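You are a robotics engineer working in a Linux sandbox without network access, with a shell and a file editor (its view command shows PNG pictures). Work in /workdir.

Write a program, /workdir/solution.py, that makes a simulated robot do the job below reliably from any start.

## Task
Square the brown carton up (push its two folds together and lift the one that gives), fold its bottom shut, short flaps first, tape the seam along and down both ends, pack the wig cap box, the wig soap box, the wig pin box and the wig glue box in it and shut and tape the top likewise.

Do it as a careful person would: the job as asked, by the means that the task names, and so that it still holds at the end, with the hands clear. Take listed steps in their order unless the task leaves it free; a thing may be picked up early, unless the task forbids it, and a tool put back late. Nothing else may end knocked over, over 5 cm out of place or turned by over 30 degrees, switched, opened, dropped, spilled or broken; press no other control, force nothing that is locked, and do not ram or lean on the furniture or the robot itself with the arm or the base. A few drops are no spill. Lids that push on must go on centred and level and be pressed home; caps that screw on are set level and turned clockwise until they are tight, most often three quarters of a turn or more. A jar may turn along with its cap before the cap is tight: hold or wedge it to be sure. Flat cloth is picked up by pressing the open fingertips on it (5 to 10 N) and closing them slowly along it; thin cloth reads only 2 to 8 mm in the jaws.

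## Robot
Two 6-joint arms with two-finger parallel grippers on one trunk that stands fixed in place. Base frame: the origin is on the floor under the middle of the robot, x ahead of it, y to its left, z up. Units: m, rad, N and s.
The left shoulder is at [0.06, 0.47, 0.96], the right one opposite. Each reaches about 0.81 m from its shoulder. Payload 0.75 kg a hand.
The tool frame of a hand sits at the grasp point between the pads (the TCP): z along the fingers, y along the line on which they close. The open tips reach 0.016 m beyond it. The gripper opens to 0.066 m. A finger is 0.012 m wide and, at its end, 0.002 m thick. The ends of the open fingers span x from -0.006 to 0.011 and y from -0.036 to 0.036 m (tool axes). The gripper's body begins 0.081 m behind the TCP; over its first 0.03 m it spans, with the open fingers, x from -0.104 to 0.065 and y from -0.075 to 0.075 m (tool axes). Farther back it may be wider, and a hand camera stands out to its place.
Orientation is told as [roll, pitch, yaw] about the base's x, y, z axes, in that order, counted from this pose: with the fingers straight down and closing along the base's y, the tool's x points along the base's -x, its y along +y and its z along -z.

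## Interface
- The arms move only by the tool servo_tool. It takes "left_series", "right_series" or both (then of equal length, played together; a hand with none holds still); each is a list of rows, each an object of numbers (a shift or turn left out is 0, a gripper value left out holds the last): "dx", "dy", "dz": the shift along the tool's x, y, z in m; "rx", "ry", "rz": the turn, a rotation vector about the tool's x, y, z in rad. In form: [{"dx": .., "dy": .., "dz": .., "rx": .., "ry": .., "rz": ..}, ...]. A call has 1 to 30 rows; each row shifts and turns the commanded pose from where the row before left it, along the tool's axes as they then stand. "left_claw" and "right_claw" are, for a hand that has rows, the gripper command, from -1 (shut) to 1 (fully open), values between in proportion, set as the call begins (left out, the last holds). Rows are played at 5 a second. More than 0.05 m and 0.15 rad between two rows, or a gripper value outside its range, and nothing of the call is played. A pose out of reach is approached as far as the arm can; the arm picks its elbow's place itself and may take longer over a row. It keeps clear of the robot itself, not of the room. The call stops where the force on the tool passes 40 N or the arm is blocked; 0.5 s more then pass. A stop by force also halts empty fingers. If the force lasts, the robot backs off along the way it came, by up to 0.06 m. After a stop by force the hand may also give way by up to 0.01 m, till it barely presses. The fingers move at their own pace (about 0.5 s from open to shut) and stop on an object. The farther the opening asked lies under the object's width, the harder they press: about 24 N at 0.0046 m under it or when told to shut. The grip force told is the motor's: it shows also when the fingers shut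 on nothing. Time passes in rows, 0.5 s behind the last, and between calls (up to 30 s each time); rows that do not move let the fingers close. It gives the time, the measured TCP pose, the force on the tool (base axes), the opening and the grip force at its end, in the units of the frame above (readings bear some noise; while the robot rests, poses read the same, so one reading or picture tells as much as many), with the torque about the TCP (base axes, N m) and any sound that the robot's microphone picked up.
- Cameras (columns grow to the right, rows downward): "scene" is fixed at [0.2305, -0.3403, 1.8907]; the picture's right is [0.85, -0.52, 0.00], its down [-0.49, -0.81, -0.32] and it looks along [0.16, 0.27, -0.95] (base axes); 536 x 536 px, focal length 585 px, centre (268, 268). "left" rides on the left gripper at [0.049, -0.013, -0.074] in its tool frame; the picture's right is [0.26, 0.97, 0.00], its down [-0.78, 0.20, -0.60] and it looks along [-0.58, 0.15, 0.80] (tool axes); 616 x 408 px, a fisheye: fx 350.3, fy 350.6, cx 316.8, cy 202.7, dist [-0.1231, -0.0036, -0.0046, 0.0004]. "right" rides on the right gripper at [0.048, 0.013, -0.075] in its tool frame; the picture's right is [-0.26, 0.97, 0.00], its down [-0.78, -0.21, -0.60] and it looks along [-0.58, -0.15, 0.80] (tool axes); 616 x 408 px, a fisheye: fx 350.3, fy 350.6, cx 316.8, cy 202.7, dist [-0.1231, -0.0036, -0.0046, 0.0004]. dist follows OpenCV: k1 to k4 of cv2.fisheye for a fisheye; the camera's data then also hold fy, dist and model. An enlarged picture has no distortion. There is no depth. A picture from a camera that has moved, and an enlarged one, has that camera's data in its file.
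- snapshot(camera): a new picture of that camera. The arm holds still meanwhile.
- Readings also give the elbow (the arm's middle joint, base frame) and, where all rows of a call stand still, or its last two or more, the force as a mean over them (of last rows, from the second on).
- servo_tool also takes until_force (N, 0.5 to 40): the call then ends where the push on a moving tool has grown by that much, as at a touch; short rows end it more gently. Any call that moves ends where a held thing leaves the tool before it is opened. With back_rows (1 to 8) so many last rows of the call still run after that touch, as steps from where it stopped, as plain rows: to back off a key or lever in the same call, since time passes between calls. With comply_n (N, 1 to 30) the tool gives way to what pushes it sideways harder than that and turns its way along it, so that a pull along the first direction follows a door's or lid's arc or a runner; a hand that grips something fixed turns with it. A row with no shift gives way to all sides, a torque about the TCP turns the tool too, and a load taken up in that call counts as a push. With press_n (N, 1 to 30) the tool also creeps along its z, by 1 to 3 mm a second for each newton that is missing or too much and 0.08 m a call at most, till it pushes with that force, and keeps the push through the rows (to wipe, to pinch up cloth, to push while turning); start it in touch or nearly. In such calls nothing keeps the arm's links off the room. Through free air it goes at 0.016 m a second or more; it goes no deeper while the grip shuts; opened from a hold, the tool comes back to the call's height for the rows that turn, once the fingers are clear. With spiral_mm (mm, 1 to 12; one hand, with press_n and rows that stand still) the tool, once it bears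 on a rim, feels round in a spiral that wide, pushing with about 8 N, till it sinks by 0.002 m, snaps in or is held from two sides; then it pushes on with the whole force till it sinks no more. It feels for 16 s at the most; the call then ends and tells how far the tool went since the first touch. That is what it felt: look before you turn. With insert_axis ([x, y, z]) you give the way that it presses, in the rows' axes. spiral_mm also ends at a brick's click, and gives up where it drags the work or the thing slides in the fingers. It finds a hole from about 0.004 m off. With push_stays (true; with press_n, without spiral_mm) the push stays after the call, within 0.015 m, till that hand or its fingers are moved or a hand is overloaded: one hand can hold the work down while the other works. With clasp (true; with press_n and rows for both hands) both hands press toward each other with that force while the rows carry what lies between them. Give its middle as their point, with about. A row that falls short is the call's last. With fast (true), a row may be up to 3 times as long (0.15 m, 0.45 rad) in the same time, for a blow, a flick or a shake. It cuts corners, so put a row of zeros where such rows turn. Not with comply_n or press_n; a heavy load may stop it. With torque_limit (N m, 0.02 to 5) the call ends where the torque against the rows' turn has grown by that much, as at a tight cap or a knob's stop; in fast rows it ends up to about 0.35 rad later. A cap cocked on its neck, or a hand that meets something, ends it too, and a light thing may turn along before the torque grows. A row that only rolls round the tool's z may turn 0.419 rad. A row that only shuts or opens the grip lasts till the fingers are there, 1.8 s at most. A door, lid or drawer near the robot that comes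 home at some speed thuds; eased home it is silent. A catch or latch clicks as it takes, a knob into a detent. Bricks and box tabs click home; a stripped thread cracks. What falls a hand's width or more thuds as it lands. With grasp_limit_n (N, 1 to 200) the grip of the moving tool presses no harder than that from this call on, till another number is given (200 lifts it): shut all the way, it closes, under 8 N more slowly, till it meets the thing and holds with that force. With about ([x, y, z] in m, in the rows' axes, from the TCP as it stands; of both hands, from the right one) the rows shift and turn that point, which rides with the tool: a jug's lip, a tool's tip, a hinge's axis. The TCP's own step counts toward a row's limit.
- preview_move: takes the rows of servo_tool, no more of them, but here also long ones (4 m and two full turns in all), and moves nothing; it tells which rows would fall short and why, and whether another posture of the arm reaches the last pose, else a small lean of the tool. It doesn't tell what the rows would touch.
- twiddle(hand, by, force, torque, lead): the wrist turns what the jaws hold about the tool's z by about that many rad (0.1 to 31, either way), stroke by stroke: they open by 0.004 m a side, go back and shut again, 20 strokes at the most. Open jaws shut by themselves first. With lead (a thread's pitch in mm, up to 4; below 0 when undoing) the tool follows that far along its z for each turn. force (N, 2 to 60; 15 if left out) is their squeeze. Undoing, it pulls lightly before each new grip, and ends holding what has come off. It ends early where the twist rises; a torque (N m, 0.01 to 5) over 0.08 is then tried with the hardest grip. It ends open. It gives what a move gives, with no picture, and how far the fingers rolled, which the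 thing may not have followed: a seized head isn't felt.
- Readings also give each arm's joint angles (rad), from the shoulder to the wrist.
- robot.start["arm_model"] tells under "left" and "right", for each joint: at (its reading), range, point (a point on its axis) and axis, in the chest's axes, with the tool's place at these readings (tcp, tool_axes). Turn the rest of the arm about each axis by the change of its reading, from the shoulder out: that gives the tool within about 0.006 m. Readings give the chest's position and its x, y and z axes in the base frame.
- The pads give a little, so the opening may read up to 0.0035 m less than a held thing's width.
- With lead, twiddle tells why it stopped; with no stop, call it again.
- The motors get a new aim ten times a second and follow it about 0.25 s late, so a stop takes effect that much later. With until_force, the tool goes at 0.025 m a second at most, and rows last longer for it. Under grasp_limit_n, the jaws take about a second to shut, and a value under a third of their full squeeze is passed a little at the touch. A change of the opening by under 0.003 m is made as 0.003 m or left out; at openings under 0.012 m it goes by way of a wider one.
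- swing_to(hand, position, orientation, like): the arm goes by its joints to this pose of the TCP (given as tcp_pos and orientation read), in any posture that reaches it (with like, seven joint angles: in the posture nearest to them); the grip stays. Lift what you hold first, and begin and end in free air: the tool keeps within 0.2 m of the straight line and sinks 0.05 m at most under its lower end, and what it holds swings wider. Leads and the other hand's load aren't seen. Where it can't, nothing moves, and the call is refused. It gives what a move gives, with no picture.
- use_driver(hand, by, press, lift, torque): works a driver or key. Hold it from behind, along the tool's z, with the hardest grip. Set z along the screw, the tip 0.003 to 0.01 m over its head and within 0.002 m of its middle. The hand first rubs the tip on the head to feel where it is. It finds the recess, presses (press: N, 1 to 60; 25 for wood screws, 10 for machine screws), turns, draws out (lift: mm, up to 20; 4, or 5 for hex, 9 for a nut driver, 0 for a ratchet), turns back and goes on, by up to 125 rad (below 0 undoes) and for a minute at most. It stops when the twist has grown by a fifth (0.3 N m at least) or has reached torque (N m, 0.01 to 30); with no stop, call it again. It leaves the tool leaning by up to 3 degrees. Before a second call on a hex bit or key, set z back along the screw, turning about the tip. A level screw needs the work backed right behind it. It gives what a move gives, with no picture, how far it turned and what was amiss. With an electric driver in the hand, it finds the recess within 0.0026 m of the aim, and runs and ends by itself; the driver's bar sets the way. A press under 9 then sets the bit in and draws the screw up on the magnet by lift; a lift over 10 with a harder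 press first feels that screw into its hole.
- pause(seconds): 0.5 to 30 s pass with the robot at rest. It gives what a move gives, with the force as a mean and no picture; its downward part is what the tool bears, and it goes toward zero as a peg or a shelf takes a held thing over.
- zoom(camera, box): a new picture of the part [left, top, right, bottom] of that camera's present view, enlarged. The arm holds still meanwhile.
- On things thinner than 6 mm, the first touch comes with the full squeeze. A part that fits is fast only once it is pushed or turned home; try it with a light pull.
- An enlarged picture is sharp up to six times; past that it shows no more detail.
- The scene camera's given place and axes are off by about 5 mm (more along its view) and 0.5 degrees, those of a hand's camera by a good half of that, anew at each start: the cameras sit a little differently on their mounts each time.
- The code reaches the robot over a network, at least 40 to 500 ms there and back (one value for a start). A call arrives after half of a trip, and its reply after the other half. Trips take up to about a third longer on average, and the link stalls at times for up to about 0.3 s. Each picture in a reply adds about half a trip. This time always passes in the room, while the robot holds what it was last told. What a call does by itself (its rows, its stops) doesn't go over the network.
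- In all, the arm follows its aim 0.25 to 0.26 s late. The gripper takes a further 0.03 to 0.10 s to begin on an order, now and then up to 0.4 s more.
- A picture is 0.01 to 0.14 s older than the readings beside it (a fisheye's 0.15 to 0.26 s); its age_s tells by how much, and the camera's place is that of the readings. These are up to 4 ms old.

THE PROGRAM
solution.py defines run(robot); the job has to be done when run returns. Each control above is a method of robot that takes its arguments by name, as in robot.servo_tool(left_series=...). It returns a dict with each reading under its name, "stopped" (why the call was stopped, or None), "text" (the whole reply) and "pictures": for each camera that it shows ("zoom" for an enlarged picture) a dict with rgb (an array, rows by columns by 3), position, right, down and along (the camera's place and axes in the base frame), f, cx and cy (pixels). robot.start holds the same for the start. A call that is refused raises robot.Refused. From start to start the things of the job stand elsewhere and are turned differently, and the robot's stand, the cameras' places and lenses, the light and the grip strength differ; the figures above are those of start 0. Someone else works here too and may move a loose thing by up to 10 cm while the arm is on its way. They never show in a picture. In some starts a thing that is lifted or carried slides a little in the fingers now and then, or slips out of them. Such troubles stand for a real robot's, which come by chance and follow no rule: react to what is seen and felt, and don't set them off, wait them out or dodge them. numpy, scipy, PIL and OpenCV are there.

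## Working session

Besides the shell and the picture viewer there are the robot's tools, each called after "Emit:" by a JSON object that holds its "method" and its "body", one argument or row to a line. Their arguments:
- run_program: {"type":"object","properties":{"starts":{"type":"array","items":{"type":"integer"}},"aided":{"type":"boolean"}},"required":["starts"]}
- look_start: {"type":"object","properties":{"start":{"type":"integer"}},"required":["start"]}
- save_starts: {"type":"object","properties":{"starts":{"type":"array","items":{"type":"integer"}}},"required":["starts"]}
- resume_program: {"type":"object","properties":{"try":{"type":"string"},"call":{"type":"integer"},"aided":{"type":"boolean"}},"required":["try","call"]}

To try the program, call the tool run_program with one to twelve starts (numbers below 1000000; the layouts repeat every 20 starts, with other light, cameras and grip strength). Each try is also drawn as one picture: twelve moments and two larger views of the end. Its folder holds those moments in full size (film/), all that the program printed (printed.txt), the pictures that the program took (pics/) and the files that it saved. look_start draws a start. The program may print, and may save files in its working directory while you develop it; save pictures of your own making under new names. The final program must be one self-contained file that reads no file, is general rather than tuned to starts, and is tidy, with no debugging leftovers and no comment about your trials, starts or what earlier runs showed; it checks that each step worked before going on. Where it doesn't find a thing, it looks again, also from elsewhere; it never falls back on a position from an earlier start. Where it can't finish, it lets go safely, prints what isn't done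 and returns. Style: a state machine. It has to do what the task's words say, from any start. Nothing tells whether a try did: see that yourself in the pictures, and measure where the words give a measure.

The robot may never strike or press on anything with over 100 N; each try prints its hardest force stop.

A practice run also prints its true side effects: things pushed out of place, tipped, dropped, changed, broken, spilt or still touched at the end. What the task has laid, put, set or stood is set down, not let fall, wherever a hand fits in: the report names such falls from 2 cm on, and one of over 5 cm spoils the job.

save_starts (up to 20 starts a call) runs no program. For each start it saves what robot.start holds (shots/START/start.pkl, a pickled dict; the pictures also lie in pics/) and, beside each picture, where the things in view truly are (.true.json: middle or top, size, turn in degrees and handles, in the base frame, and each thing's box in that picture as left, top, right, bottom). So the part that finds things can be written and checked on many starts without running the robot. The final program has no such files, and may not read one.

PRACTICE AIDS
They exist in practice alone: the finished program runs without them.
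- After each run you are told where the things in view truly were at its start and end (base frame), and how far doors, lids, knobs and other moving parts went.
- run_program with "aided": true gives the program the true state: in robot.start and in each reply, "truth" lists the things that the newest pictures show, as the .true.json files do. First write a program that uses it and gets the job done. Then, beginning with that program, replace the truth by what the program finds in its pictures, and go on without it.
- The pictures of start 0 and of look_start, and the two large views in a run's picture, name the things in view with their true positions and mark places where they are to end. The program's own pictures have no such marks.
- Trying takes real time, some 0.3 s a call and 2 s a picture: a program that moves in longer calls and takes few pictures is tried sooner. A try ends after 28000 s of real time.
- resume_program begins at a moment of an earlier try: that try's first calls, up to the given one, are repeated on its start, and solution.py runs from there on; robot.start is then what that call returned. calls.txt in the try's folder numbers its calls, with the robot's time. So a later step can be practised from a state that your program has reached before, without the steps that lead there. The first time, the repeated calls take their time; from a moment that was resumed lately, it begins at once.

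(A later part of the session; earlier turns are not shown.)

View /tmp/m.png

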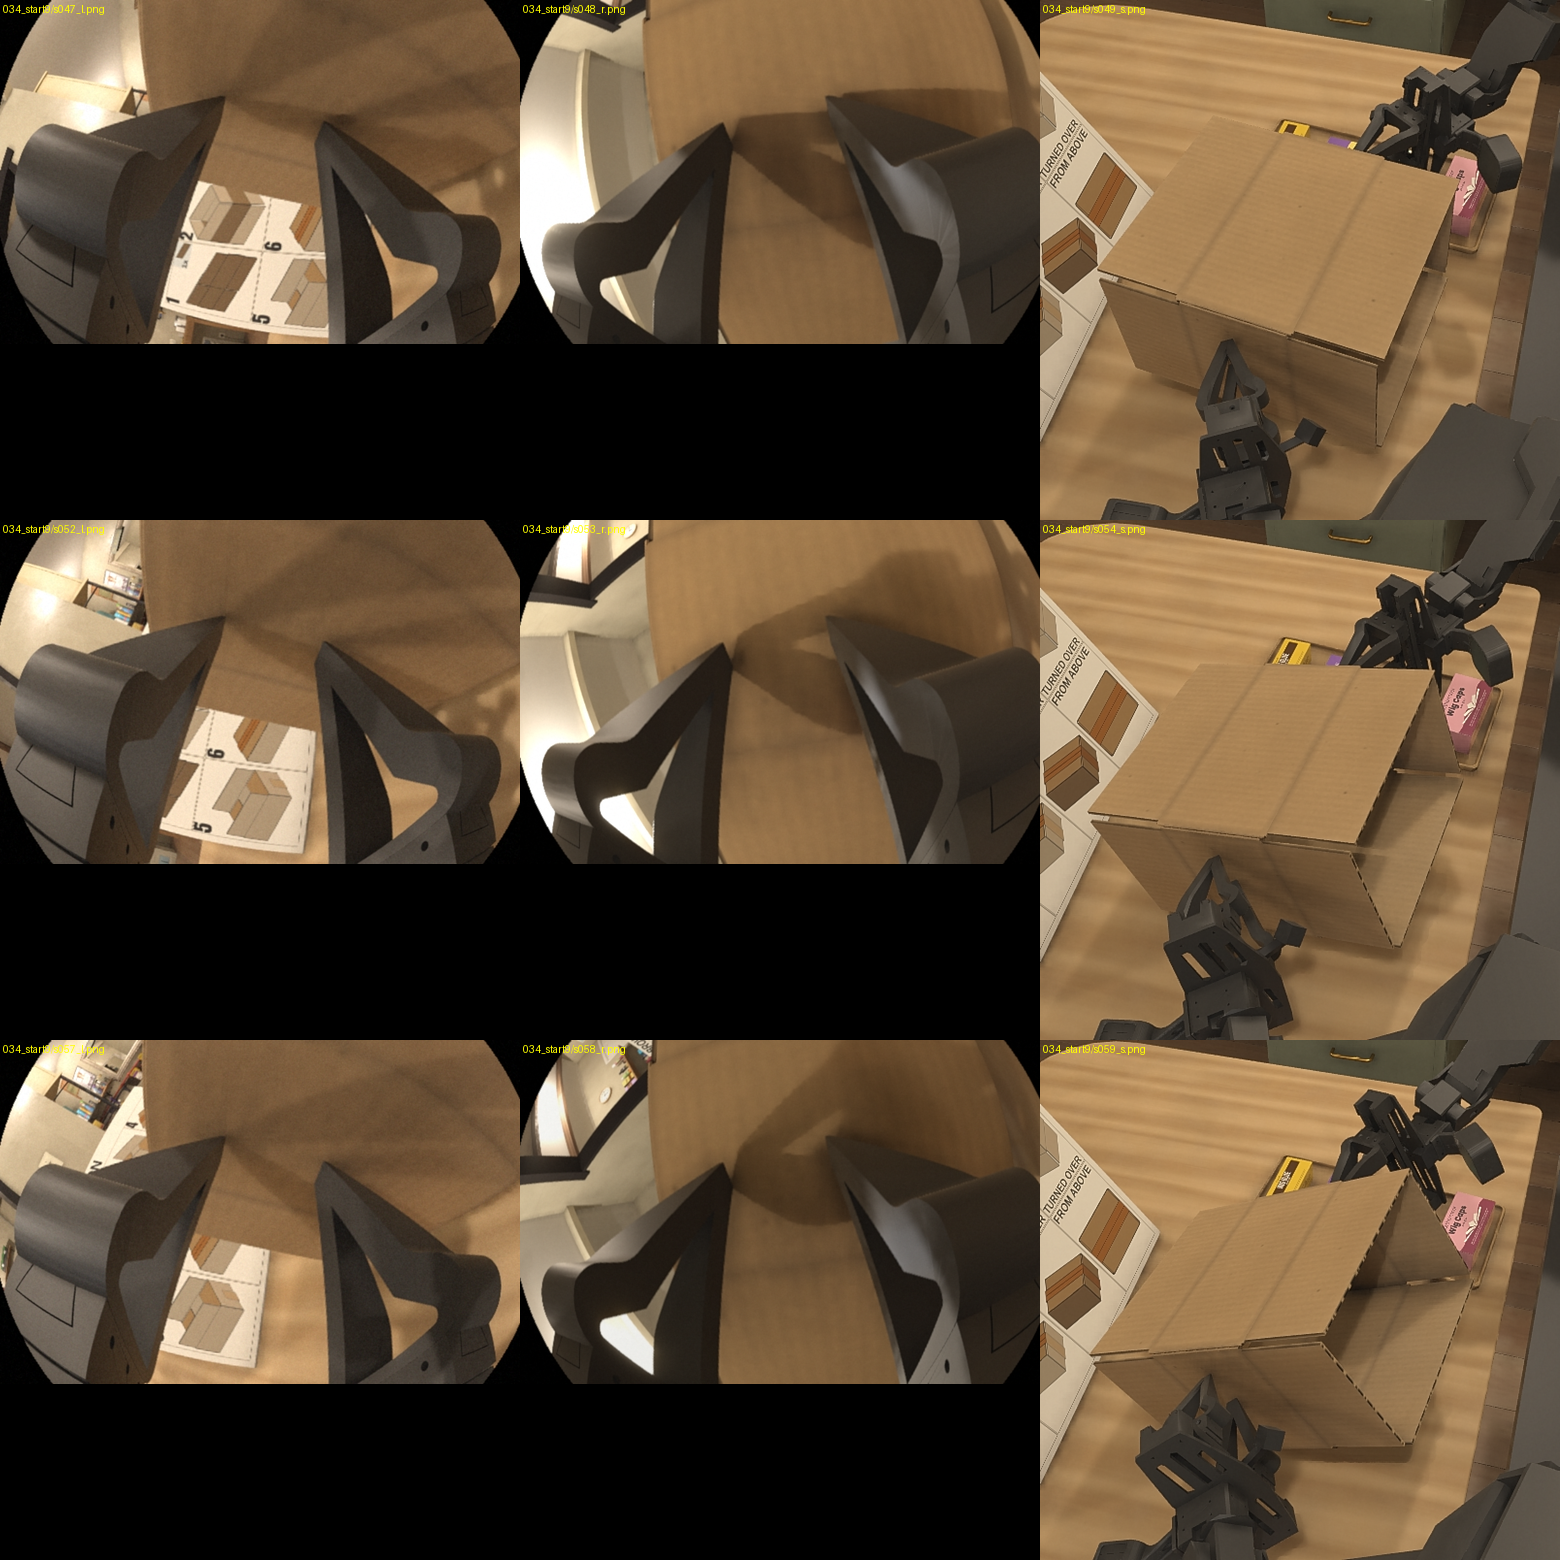

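```bash
cd /workdir; ls; ls exp src tools; ls runs 2>/dev/null | tail -40
```

```text
exp
pics
runs
shots
solution.py
src
start0
tools
exp:
dev.py
dev2.py
e1.py
e2.py
e3.py
e4.py
e5.py
e6.py
e7.py
e8.py
e9.py
g1.py
g2.py
g3.py
g4.py
h1.py
ident.py
r1.py
r2.py

src:
a_base.py
b_arms.py
c_carton.py
d_plan.py

tools:
hist.py
last.sh
lay.py
mk.py
mont.py
rect.py
002_start0
002_start10
002_start11
002_start4
003_start0
004_start0
005_start0
006_start0
007_start0
008_start0
009_start0
010_start2
011_start2
012_start2
013_start0
014_start0
015_start0
016_start0
017_start0
018_start0
019_start0
020_start0
021_start0
022_start0
023_start0
024_start9
025_start9
026_start9
027_start9
028_start9
029_start9
030_start9
031_start9
032_start9
033_start9
034_start9
```

```bash
cd /workdir; cat src/a_base.py src/b_arms.py src/c_carton.py src/d_plan.py
```

```text
import numpy as np
import cv2
from scipy.optimize import least_squares
from scipy.spatial.transform import Rotation

X, Y, Z = np.eye(3)
HANDS = ("left", "right")
SIDE = {"left": 1.0, "right": -1.0}
DOWN = np.diag([-1.0, 1.0, -1.0])
rad = np.radians


# ---------------------------------------------------------------- geometry

def unit(v):
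    v = np.asarray(v, float)
    return v / (np.linalg.norm(v, axis=-1, keepdims=True) + 1e-12)


def rot(axis, angle=1.0):
    return cv2.Rodrigues(np.asarray(axis, float) * angle)[0]


def rotvec(R):
    return Rotation.from_matrix(R).as_rotvec()


def pose(p=(0, 0, 0), R=None):
    T = np.eye(4)
    T[:3, 3] = p
    if R is not None:
        T[:3, :3] = R
    return T


def inv(T):
    return pose(-T[:3, :3].T @ T[:3, 3], T[:3, :3].T)


def apply(T, points):
    return np.asarray(points, float) @ T[:3, :3].T + T[:3, 3]


def shifted(T, d):
    return pose(T[:3, 3] + d, T[:3, :3])


def aim(along, closing):
    """Tool axes with the fingers along one direction, closing as nearly as can be along another."""
    z = unit(along)
    y = unit(closing - z * (z @ closing))
    return np.column_stack([np.cross(y, z), y, z])


def blend(A, B, t):
    turn = rotvec(A[:3, :3].T @ B[:3, :3])
    return pose(A[:3, 3] * (1 - t) + B[:3, 3] * t, A[:3, :3] @ rot(turn, t))


def gap(A, B):
    return np.linalg.norm(A[:3, 3] - B[:3, 3]), np.linalg.norm(rotvec(A[:3, :3].T @ B[:3, :3]))


def wrap(a, period=2 * np.pi):
    return (a + period / 2) % period - period / 2


# ---------------------------------------------------------------- arm kinematics

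UPPER, ELBOW_SET, FOREARM, HAND = 0.3, 0.06, 0.3, 0.2
Q_LOW = np.array([-3.05, -1.81, 0.04, -3.05, -1.83, -3.05])
Q_HIGH = np.array([3.05, 1.22, 3.10, 3.05, 2.19, 3.05])
STRETCHED = 0.5


def shoulder(hand):
    return np.array([0.06, 0.47 * SIDE[hand], 0.96])


def forward(hand, q):
    """Tool pose for six joint angles, all counted as on the right arm."""
    base = rot(Z, q[0])
    fore = base @ rot(Y, q[1] + q[2])
    R = fore @ rot(Z, q[3]) @ rot(Y, q[4]) @ rot(Z, q[5])
    elbow = shoulder(hand) + base @ rot(Y, q[1]) @ [ELBOW_SET, 0, UPPER]
    return pose(elbow + FOREARM * fore[:, 2] + HAND * R[:, 2], R)


def inverse(hand, T, near):
    """Joint angles for a tool pose, in the wrist posture nearest to the given angles."""
    w = T[:3, 3] - HAND * T[:3, 2] - shoulder(hand)
    upper, bend = np.hypot(UPPER, ELBOW_SET), np.arctan2(ELBOW_SET, UPPER)
    elbow = np.arccos(np.clip((w @ w - upper ** 2 - FOREARM ** 2) / (2 * upper * FOREARM), -1, 1))
    lean = np.arctan2(np.hypot(w[0], w[1]), w[2])
    lean -= np.arctan2(FOREARM * np.sin(elbow), upper + FOREARM * np.cos(elbow))
    arm = [np.arctan2(w[1], w[0]), lean - bend, elbow + bend]
    M = (rot(Z, arm[0]) @ rot(Y, arm[1] + arm[2])).T @ T[:3, :3]
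    options = []
    for s in (1, -1):
        wrist = [np.arctan2(s * M[1, 2], s * M[0, 2]), s * np.arccos(np.clip(M[2, 2], -1, 1)),
                 np.arctan2(s * M[2, 1], -s * M[2, 0])]
        q = np.array(arm + wrist)
        options.append(near + wrap(q - near))
    return min(options, key=lambda q: np.abs(q - near).sum())


def room(q):
    """How far a posture keeps from the ends of the joints and from a stretched elbow."""
    return min((q - Q_LOW).min(), (Q_HIGH - q).min(), q[2] - STRETCHED)


def read_pose(reply, hand):
    R = Rotation.from_euler("xyz", reply[hand + "_orientation"]).as_matrix() @ DOWN
    return pose(reply[hand + "_tcp_pos"], R)


def read_joints(reply, hand):
    s = -SIDE[hand]
    return np.array(reply[hand + "_joint angles"])[[0, 1, 3, 4, 5, 6]] * [s, 1, 1, s, 1, s]


def rows_for(start, path):
    rows = []
    for T in path:
        step = inv(start) @ T
        values = np.r_[step[:3, 3], rotvec(step[:3, :3])]
        rows.append(dict(zip(("dx", "dy", "dz", "rx", "ry", "rz"), map(float, values))))
        start = T
    return rows


# ---------------------------------------------------------------- motion

STIFFNESS = np.array([140.0, 110.0, 380.0, 60.0, 120.0, 20.0])
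JAW = 0.066
TIP = 0.016
TABLE = 0.74


class Trouble(Exception):
    """A step did not work out."""


def yielding(hand, q, T):
    """How far each joint sags under the arm's weight, and how far its friction holds it back."""
    base, top = rot(Z, q[0]), shoulder(hand)
    out = base[:, 0]
    elbow = top + base @ rot(Y, q[1]) @ [ELBOW_SET, 0, UPPER]
    wrist, palm = T[:3, 3] - HAND * T[:3, 2], T[:3, 3] - 0.1 * T[:3, 2]
    fore = base @ rot(Y, q[1] + q[2])
    droop = np.cross(T[:3, 2], -Z)
    at_shoulder = ((palm - top) + 0.8 * (wrist - top) + 0.9 * (elbow - top)) @ out
    at_elbow = ((palm - elbow) + 0.6 * (wrist - elbow)) @ out
    sag = [0, 1 + 22.5 * at_shoulder, 14 * at_elbow, 6.5 * droop @ fore[:, 2], 4 * droop @ (fore @ rot(Z, q[3]))[:, 1], 0]
    friction = [3, 6.4 + 14.5 * abs(at_shoulder), 4.6 + 7 * abs(at_elbow), 4.5, 4, 3]
    return np.array(sag) / 1000, np.array(friction) / 1000


def torques(hand, q, T, force):
    """The joint torques with which the tool exerts a force."""
    base, top, tip = rot(Z, q[0]), shoulder(hand), T[:3, 3]
    elbow = top + base @ rot(Y, q[1]) @ [ELBOW_SET, 0, UPPER]
    wrist, fore = tip - HAND * T[:3, 2], base @ rot(Y, q[1] + q[2])
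    axes = [Z, base[:, 1], base[:, 1], fore[:, 2], (fore @ rot(Z, q[3]))[:, 1], T[:3, 2]]
    return np.array([a @ np.cross(tip - p, force) for a, p in zip(axes, [top, top, elbow, wrist, wrist, wrist])])


class Arm:
    """What was commanded of one arm, and where it was read to be."""

    def __init__(self, hand):
        self.hand = hand
        self.lead = np.zeros(6)
        self.trim = np.zeros(6)
        self.push = np.zeros(3)
        self.sent = self.goal = self.q = None

    def read(self, reply):
        self.at = read_pose(reply, self.hand)
        self.joints = inverse(self.hand, self.at, read_joints(reply, self.hand))
        self.width = reply[self.hand + "_grip_width"]
        self.force = np.array(reply[self.hand + "_contact_force"])

    def command_for(self, T):
        """The pose to ask for so that the arm, held back by its friction, comes to T."""
        q = inverse(self.hand, T, self.q)
        sag, self.friction = yielding(self.hand, q, T)
        self.lead = np.clip(self.lead + 5.0 * (q - self.q), -self.friction, self.friction)
        self.trim *= np.exp(-np.abs(q - self.q).max() / 0.3)
        self.q, self.goal = q, T
        give = torques(self.hand, q, T, self.push) / STIFFNESS
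        return forward(self.hand, q - sag + give + self.lead + self.trim)

    def restart(self, sent):
        """Go on from where the arm is, given what it was last commanded."""
        self.sent, self.goal, self.q = sent, self.at, self.joints
        self.lead, self.trim, self.push = np.zeros(6), np.zeros(6), np.zeros(3)

    def miss(self):
        return self.at[:3, 3] - self.goal[:3, 3]


class Body:
    """Both arms, moved along paths that are given in the base frame."""

    def __init__(self, robot):
        self.robot = robot
        self.arms = {hand: Arm(hand) for hand in HANDS}
        self.take(robot.start)

    def __getitem__(self, hand):
        return self.arms[hand]

    def take(self, reply):
        self.reply = reply
        for arm in self.arms.values():
            arm.read(reply)
        return reply

    def swing(self, hand, T, like=None):
        """Go by the joints to a pose; afterwards the commanded pose is known exactly."""
        arm = self[hand]
        q = inverse(hand, T, arm.joints if like is None else like)
        s = -SIDE[hand]
        angles = Rotation.from_matrix(T[:3, :3] @ DOWN).as_euler("xyz")
        self.take(self.robot.swing_to(hand=hand, position=T[:3, 3].tolist(), orientation=angles.tolist(),
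                                      like=np.insert(q * [s, 1, 1, s, 1, s], 2, 0.0).tolist()))
        arm.restart(T)

    def play(self, commands, claws, **options):
        count = max(len(c) for c in commands.values())
        for first in range(0, count, 30):
            call = dict(options)
            for hand, path in commands.items():
                arm, part = self[hand], path[first:first + 30]
                call[hand + "_series"] = rows_for(arm.sent, part)
                arm.sent = part[-1]
                if hand in claws:
                    call[hand + "_claw"] = float(np.clip(2 * claws[hand] / JAW - 1, -1, 1))
            if self.take(self.robot.servo_tool(**call))["stopped"]:
                for hand in commands:
                    arm = self[hand]
                    arm.restart(forward(hand, arm.joints - yielding(hand, arm.joints, arm.at)[0]))
                raise Trouble("the move was stopped: %s" % self.reply["stopped"])

    def move(self, speed=0.12, claws=None, push=None, rows=1, **paths):
        """Run hands through equally many poses, in step with each other.

        push gives the forces that hands are to exert at the end; they grow evenly on the way.
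        """
        paths = {h: [self[h].goal] + (p if isinstance(p, list) else [p]) for h, p in paths.items()}
        legs = len(next(iter(paths.values()))) - 1
        cost = [max(max(d / (0.2 * speed), a / min(0.1, speed)) for d, a in (gap(p[i], p[i + 1]) for p in paths.values()))
                for i in range(legs)]
        marks = np.r_[0, np.cumsum(np.array(cost) + 1e-6)]
        count = max(int(np.ceil(marks[-1])), rows)
        shares = np.linspace(0, 1, count + 1)[1:]
        places = np.interp(shares * marks[-1], marks, np.arange(legs + 1))
        steps = np.minimum(places.astype(int), legs - 1)
        tracks = {h: [blend(p[i], p[i + 1], at - i) for i, at in zip(steps, places)] for h, p in paths.items()}
        for hand, track in tracks.items():
            q = self[hand].q
            for T in track:
                q, before = inverse(hand, T, q), q
                if room(q) < 0 or np.abs(q - before).max() > 0.45:
                    raise Trouble("the %s arm can't go through %s %s" % (hand, T[:3, 3].round(2), q.round(2)))
        commands = {}
        for hand, track in tracks.items():
            arm = self[hand]
            before = arm.push
            after = np.asarray((push or {}).get(hand, before), float)
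            commands[hand] = []
            for share, T in zip(shares, track):
                arm.push = before + (after - before) * share
                commands[hand].append(arm.command_for(T))
        self.play(commands, claws or {})

    def settle(self, *hands, within=0.0015, tries=3):
        """Work off what the free hands still lack of their goals."""
        for _ in range(tries):
            commands = {}
            for hand in hands:
                arm = self[hand]
                if np.linalg.norm(arm.miss()) > within:
                    lack = arm.q - arm.joints
                    turned = (lack * arm.lead < 0) & (np.abs(lack) > 0.002)
                    arm.trim += np.clip(lack, -0.03, 0.03) * np.where(turned, 0.5, 1.0)
                    arm.lead = np.where(turned, np.sign(lack) * arm.friction * 0.8, arm.lead)
                    commands[hand] = [arm.command_for(arm.goal)] * 2
            if not commands:
                return
            self.play(commands, {})

    def grip(self, rows=4, limit=None, **widths):
        options = {} if limit is None else {"grasp_limit_n": limit}
        self.play({hand: [self[hand].sent] * rows for hand in widths}, widths, **options)

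    def touch(self, hand, way, most, first=0.004, step=0.004, lag=0.0035):
        """Creep on until the hand stays behind its goal; returns the pose at which it bears."""
        arm = self[hand]
        start, slack, gone = arm.goal, arm.miss() @ way, first
        while gone < most + step:
            self.move(0.03, **{hand: shifted(start, way * gone)})
            if arm.miss() @ way < min(slack, 0.0) - lag:
                reached = (arm.at[:3, 3] - start[:3, 3]) @ way
                return shifted(start, way * reached)
            gone += step
        return None


# ---------------------------------------------------------------- the carton

LENGTH, WIDTH, HEIGHT, FLAP, CARD = 0.22, 0.15, 0.101, 0.076, 0.0035
WALLS = ("front", "left", "back", "right")
ENDS = {"bottom": -1.0, "top": 1.0}
FLAPS = [(wall, end) for end in ENDS for wall in WALLS]


class Carton:
    """Pose and shape. Its x runs along the seams, its y from front to back wall, its z from bottom to top."""

    def __init__(self, T, corner=np.pi / 2, flaps=None):
        self.T, self.corner = T, corner
        self.flaps = np.zeros(8) if flaps is None else np.array(flaps, float)

    def panels(self):
        """By name: a frame at the middle (x along the hinge, z out of the carton) and the half sizes."""
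        slant = np.array([-np.cos(self.corner), np.sin(self.corner), 0])
        found = {}
        for wall, along, middle, size, half in (("front", X, -slant * WIDTH / 2, LENGTH, HEIGHT / 2),
                                                ("left", slant, X * LENGTH / 2, WIDTH, HEIGHT / 2 - CARD),
                                                ("back", -X, slant * WIDTH / 2, LENGTH, HEIGHT / 2),
                                                ("right", -slant, -X * LENGTH / 2, WIDTH, HEIGHT / 2 - CARD)):
            out = np.cross(along, Z)
            middle = middle + out * CARD / 2
            found[wall] = self.T @ pose(middle, np.column_stack([along, Z, out])), np.array([size / 2, half, CARD / 2])
            for end, s in ENDS.items():
                angle = self.flaps[FLAPS.index((wall, end))]
                reach = s * Z * np.cos(angle) - out * np.sin(angle)
                axes = np.column_stack([s * along, reach, np.cross(s * along, reach)])
                found[wall, end] = (self.T @ pose(middle + s * half * Z + reach * FLAP / 2, axes),
                                    np.array([size / 2 - 0.001, FLAP / 2, CARD / 2]))
        return found


# ---------------------------------------------------------------- keeping clear

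def hand_balls(hand, width):
    """The hand as balls (x, y, z, radius) in its tool frame; the fingertips come first."""
    balls = []
    for back in (3, 11, 20, 30, 42, 55, 68, 80):
        radius, half = min(2.5 + 0.1 * back, 9), min(5.3 + 0.27 * back, 27)
        across = 500 * width + min(1 + 0.44 * back, 27) - radius
        balls += [(x * (half - radius), s * across, back, radius) for s in (-1, 1) for x in (-1, 1)]
    balls += [(x, y, 102, 13) for x in (-8, 8) for y in np.linspace(-63, 63, 8)]
    balls += [(52, -13 * SIDE[hand], 95, 16), (34, -13 * SIDE[hand], 108, 12), (-42, 0, 140, 15)]
    balls += [(x, y, back, 16) for x in (-70, -90) for y in (-10, 10) for back in (133, 146)]
    balls += [(0, 0, back, 32) for back in (132, 160, 188, 216)]
    return np.array(balls) * [0.001, 0.001, -0.001, 0.001] + [0, 0, TIP, 0]


FINGERTIPS = 16


def arm_balls(hand, q, T, shape):
    """Centres and radii of hand and forearm for a row of postures."""
    lean = q[:, 1] + q[:, 2]
    fore = np.stack([np.cos(q[:, 0]) * np.sin(lean), np.sin(q[:, 0]) * np.sin(lean), np.cos(lean)], -1)
    wrist = T[:, :3, 3] - HAND * T[:, :3, 2]
    links = wrist[:, None] - fore[:, None] * np.linspace(0.04, FOREARM, 6)[:, None]
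    centres = np.einsum("nij,bj->nbi", T[:, :3, :3], shape[:, :3]) + T[:, None, :3, 3]
    return np.concatenate([centres, links], 1), np.r_[shape[:, 3], np.full(6, 0.035)]


def distances(points, blocks):
    """How far each point lies from the nearest of some blocks, given as (frame, half sizes)."""
    if not blocks:
        return np.full(points.shape[:-1], np.inf)
    frames, halves = np.array([b[0] for b in blocks]), np.array([b[1] for b in blocks])
    axes = frames[:, :3, :3].transpose(1, 0, 2).reshape(3, -1)
    origins = np.einsum("mi,mij->mj", frames[:, :3, 3], frames[:, :3, :3])
    beyond = np.abs((points @ axes).reshape(*points.shape[:-1], -1, 3) - origins) - halves
    return (np.linalg.norm(np.maximum(beyond, 0), axis=-1) + np.minimum(beyond.max(-1), 0)).min(-1)


def block(low, high):
    low, high = np.array(low, float), np.array(high, float)
    return pose((low + high) / 2), (high - low) / 2


TRUNK = [block((-0.4, -0.7, 0.3), (0.16, 0.7, 0.89))]
TABLE_TOP = block((-1, -2, 0), (2, 2, TABLE))


def postures(hand, T):
    """Joint angles for a row of poses: with the wrist bent one way, and bent the other."""
    w = T[:, :3, 3] - HAND * T[:, :3, 2] - shoulder(hand)
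    upper, bend = np.hypot(UPPER, ELBOW_SET), np.arctan2(ELBOW_SET, UPPER)
    cosine = ((w * w).sum(1) - upper ** 2 - FOREARM ** 2) / (2 * upper * FOREARM)
    elbow = np.arccos(np.clip(cosine, -1, 1))
    lean = np.arctan2(np.hypot(w[:, 0], w[:, 1]), w[:, 2])
    lean -= np.arctan2(FOREARM * np.sin(elbow), upper + FOREARM * np.cos(elbow))
    arm = [np.arctan2(w[:, 1], w[:, 0]), lean - bend, elbow + bend - np.maximum(cosine - 1, 0)]
    fore = Rotation.from_euler("ZY", np.column_stack([arm[0], lean + elbow])).as_matrix()
    M = fore.transpose(0, 2, 1) @ T[:, :3, :3]
    return [np.column_stack(arm + [np.arctan2(s * M[:, 1, 2], s * M[:, 0, 2]), s * np.arccos(np.clip(M[:, 2, 2], -1, 1)),
                                   np.arctan2(s * M[:, 2, 1], -s * M[:, 2, 0])]) for s in (1, -1)]


def strain(q):
    """A cost for a row of postures; from 100 on they can't be gone through."""
    ends = np.minimum(q - Q_LOW, Q_HIGH - q).min()
    elbow, wrist = q[:, 2].min() - STRETCHED, np.abs(q[:, 4]).min()
    jump = np.abs(np.diff(q, axis=0)).max() if len(q) > 1 else 0
    lack = max(0.08 - ends, 0.04 - elbow, 0.15 - wrist, jump - 1.2)
    return (100 + 100 * lack if lack > 0 else 0) + sum(
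        weight * max(0, 1 - value / ample) ** 2 for weight, value, ample in ((4, ends, 0.5), (6, elbow, 0.6), (5, wrist, 0.6)))


def dense(path, step=0.02, turn=0.15):
    """A path with poses filled in, and for each of them the number of the nearest given pose."""
    poses, numbers = [path[0]], [0]
    for i, (A, B) in enumerate(zip(path, path[1:])):
        far, angle = gap(A, B)
        count = int(max(far / step, angle / turn)) + 1
        poses += [blend(A, B, (k + 1) / count) for k in range(count)]
        numbers += [i + round((k + 1) / count) for k in range(count)]
    return np.array(poses), np.array(numbers)


def clearance(hand, q, T, shape, blocks, touched=()):
    """The least gap between the arm and the blocks; the fingertips may meet the touched ones."""
    centres, radii = arm_balls(hand, q, T, shape)
    least = (distances(centres, blocks) - radii).min()
    return min(least, (distances(centres[:, FINGERTIPS:], list(touched)) - radii[FINGERTIPS:]).min())


class Way:
    """A path for one hand, with the joint angles that go with it and its cost."""

    def __init__(self, key, path, q, cost):
        self.key, self.path, self.q, self.cost = key, path, q, cost
        self.gap = None


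def choose(hand, options, shape, blocks, touched=None, near=None, ample=0.02):
    """The best of some paths, given as (key, cost, poses).

    touched holds for each pose of a path the blocks that the fingertips work on just then.
    """
    ways = []
    for key, cost, path in options:
        for q in postures(hand, np.array(path)):
            away = 0 if near is None else 0.25 * np.abs(q[0] - near)[3:].sum()
            ways.append(Way(key, path, q, cost + strain(q) + away))
    ways.sort(key=lambda way: way.cost)
    best = None
    for way in ways:
        if best is not None and way.cost >= best.cost:
            break
        T = np.array(way.path)
        way.gap = clearance(hand, way.q, T, shape, blocks, [] if touched else [TABLE_TOP])
        for i, near_by in enumerate(touched or []):
            if way.gap > -0.03:
                way.gap = min(way.gap, clearance(hand, way.q[i:i + 1], T[i:i + 1], shape, [], near_by + [TABLE_TOP]))
        way.cost += 8 * max(0, 1 - way.gap / ample) ** 2
        if best is None or way.cost < best.cost:
            best = way
    return best
```

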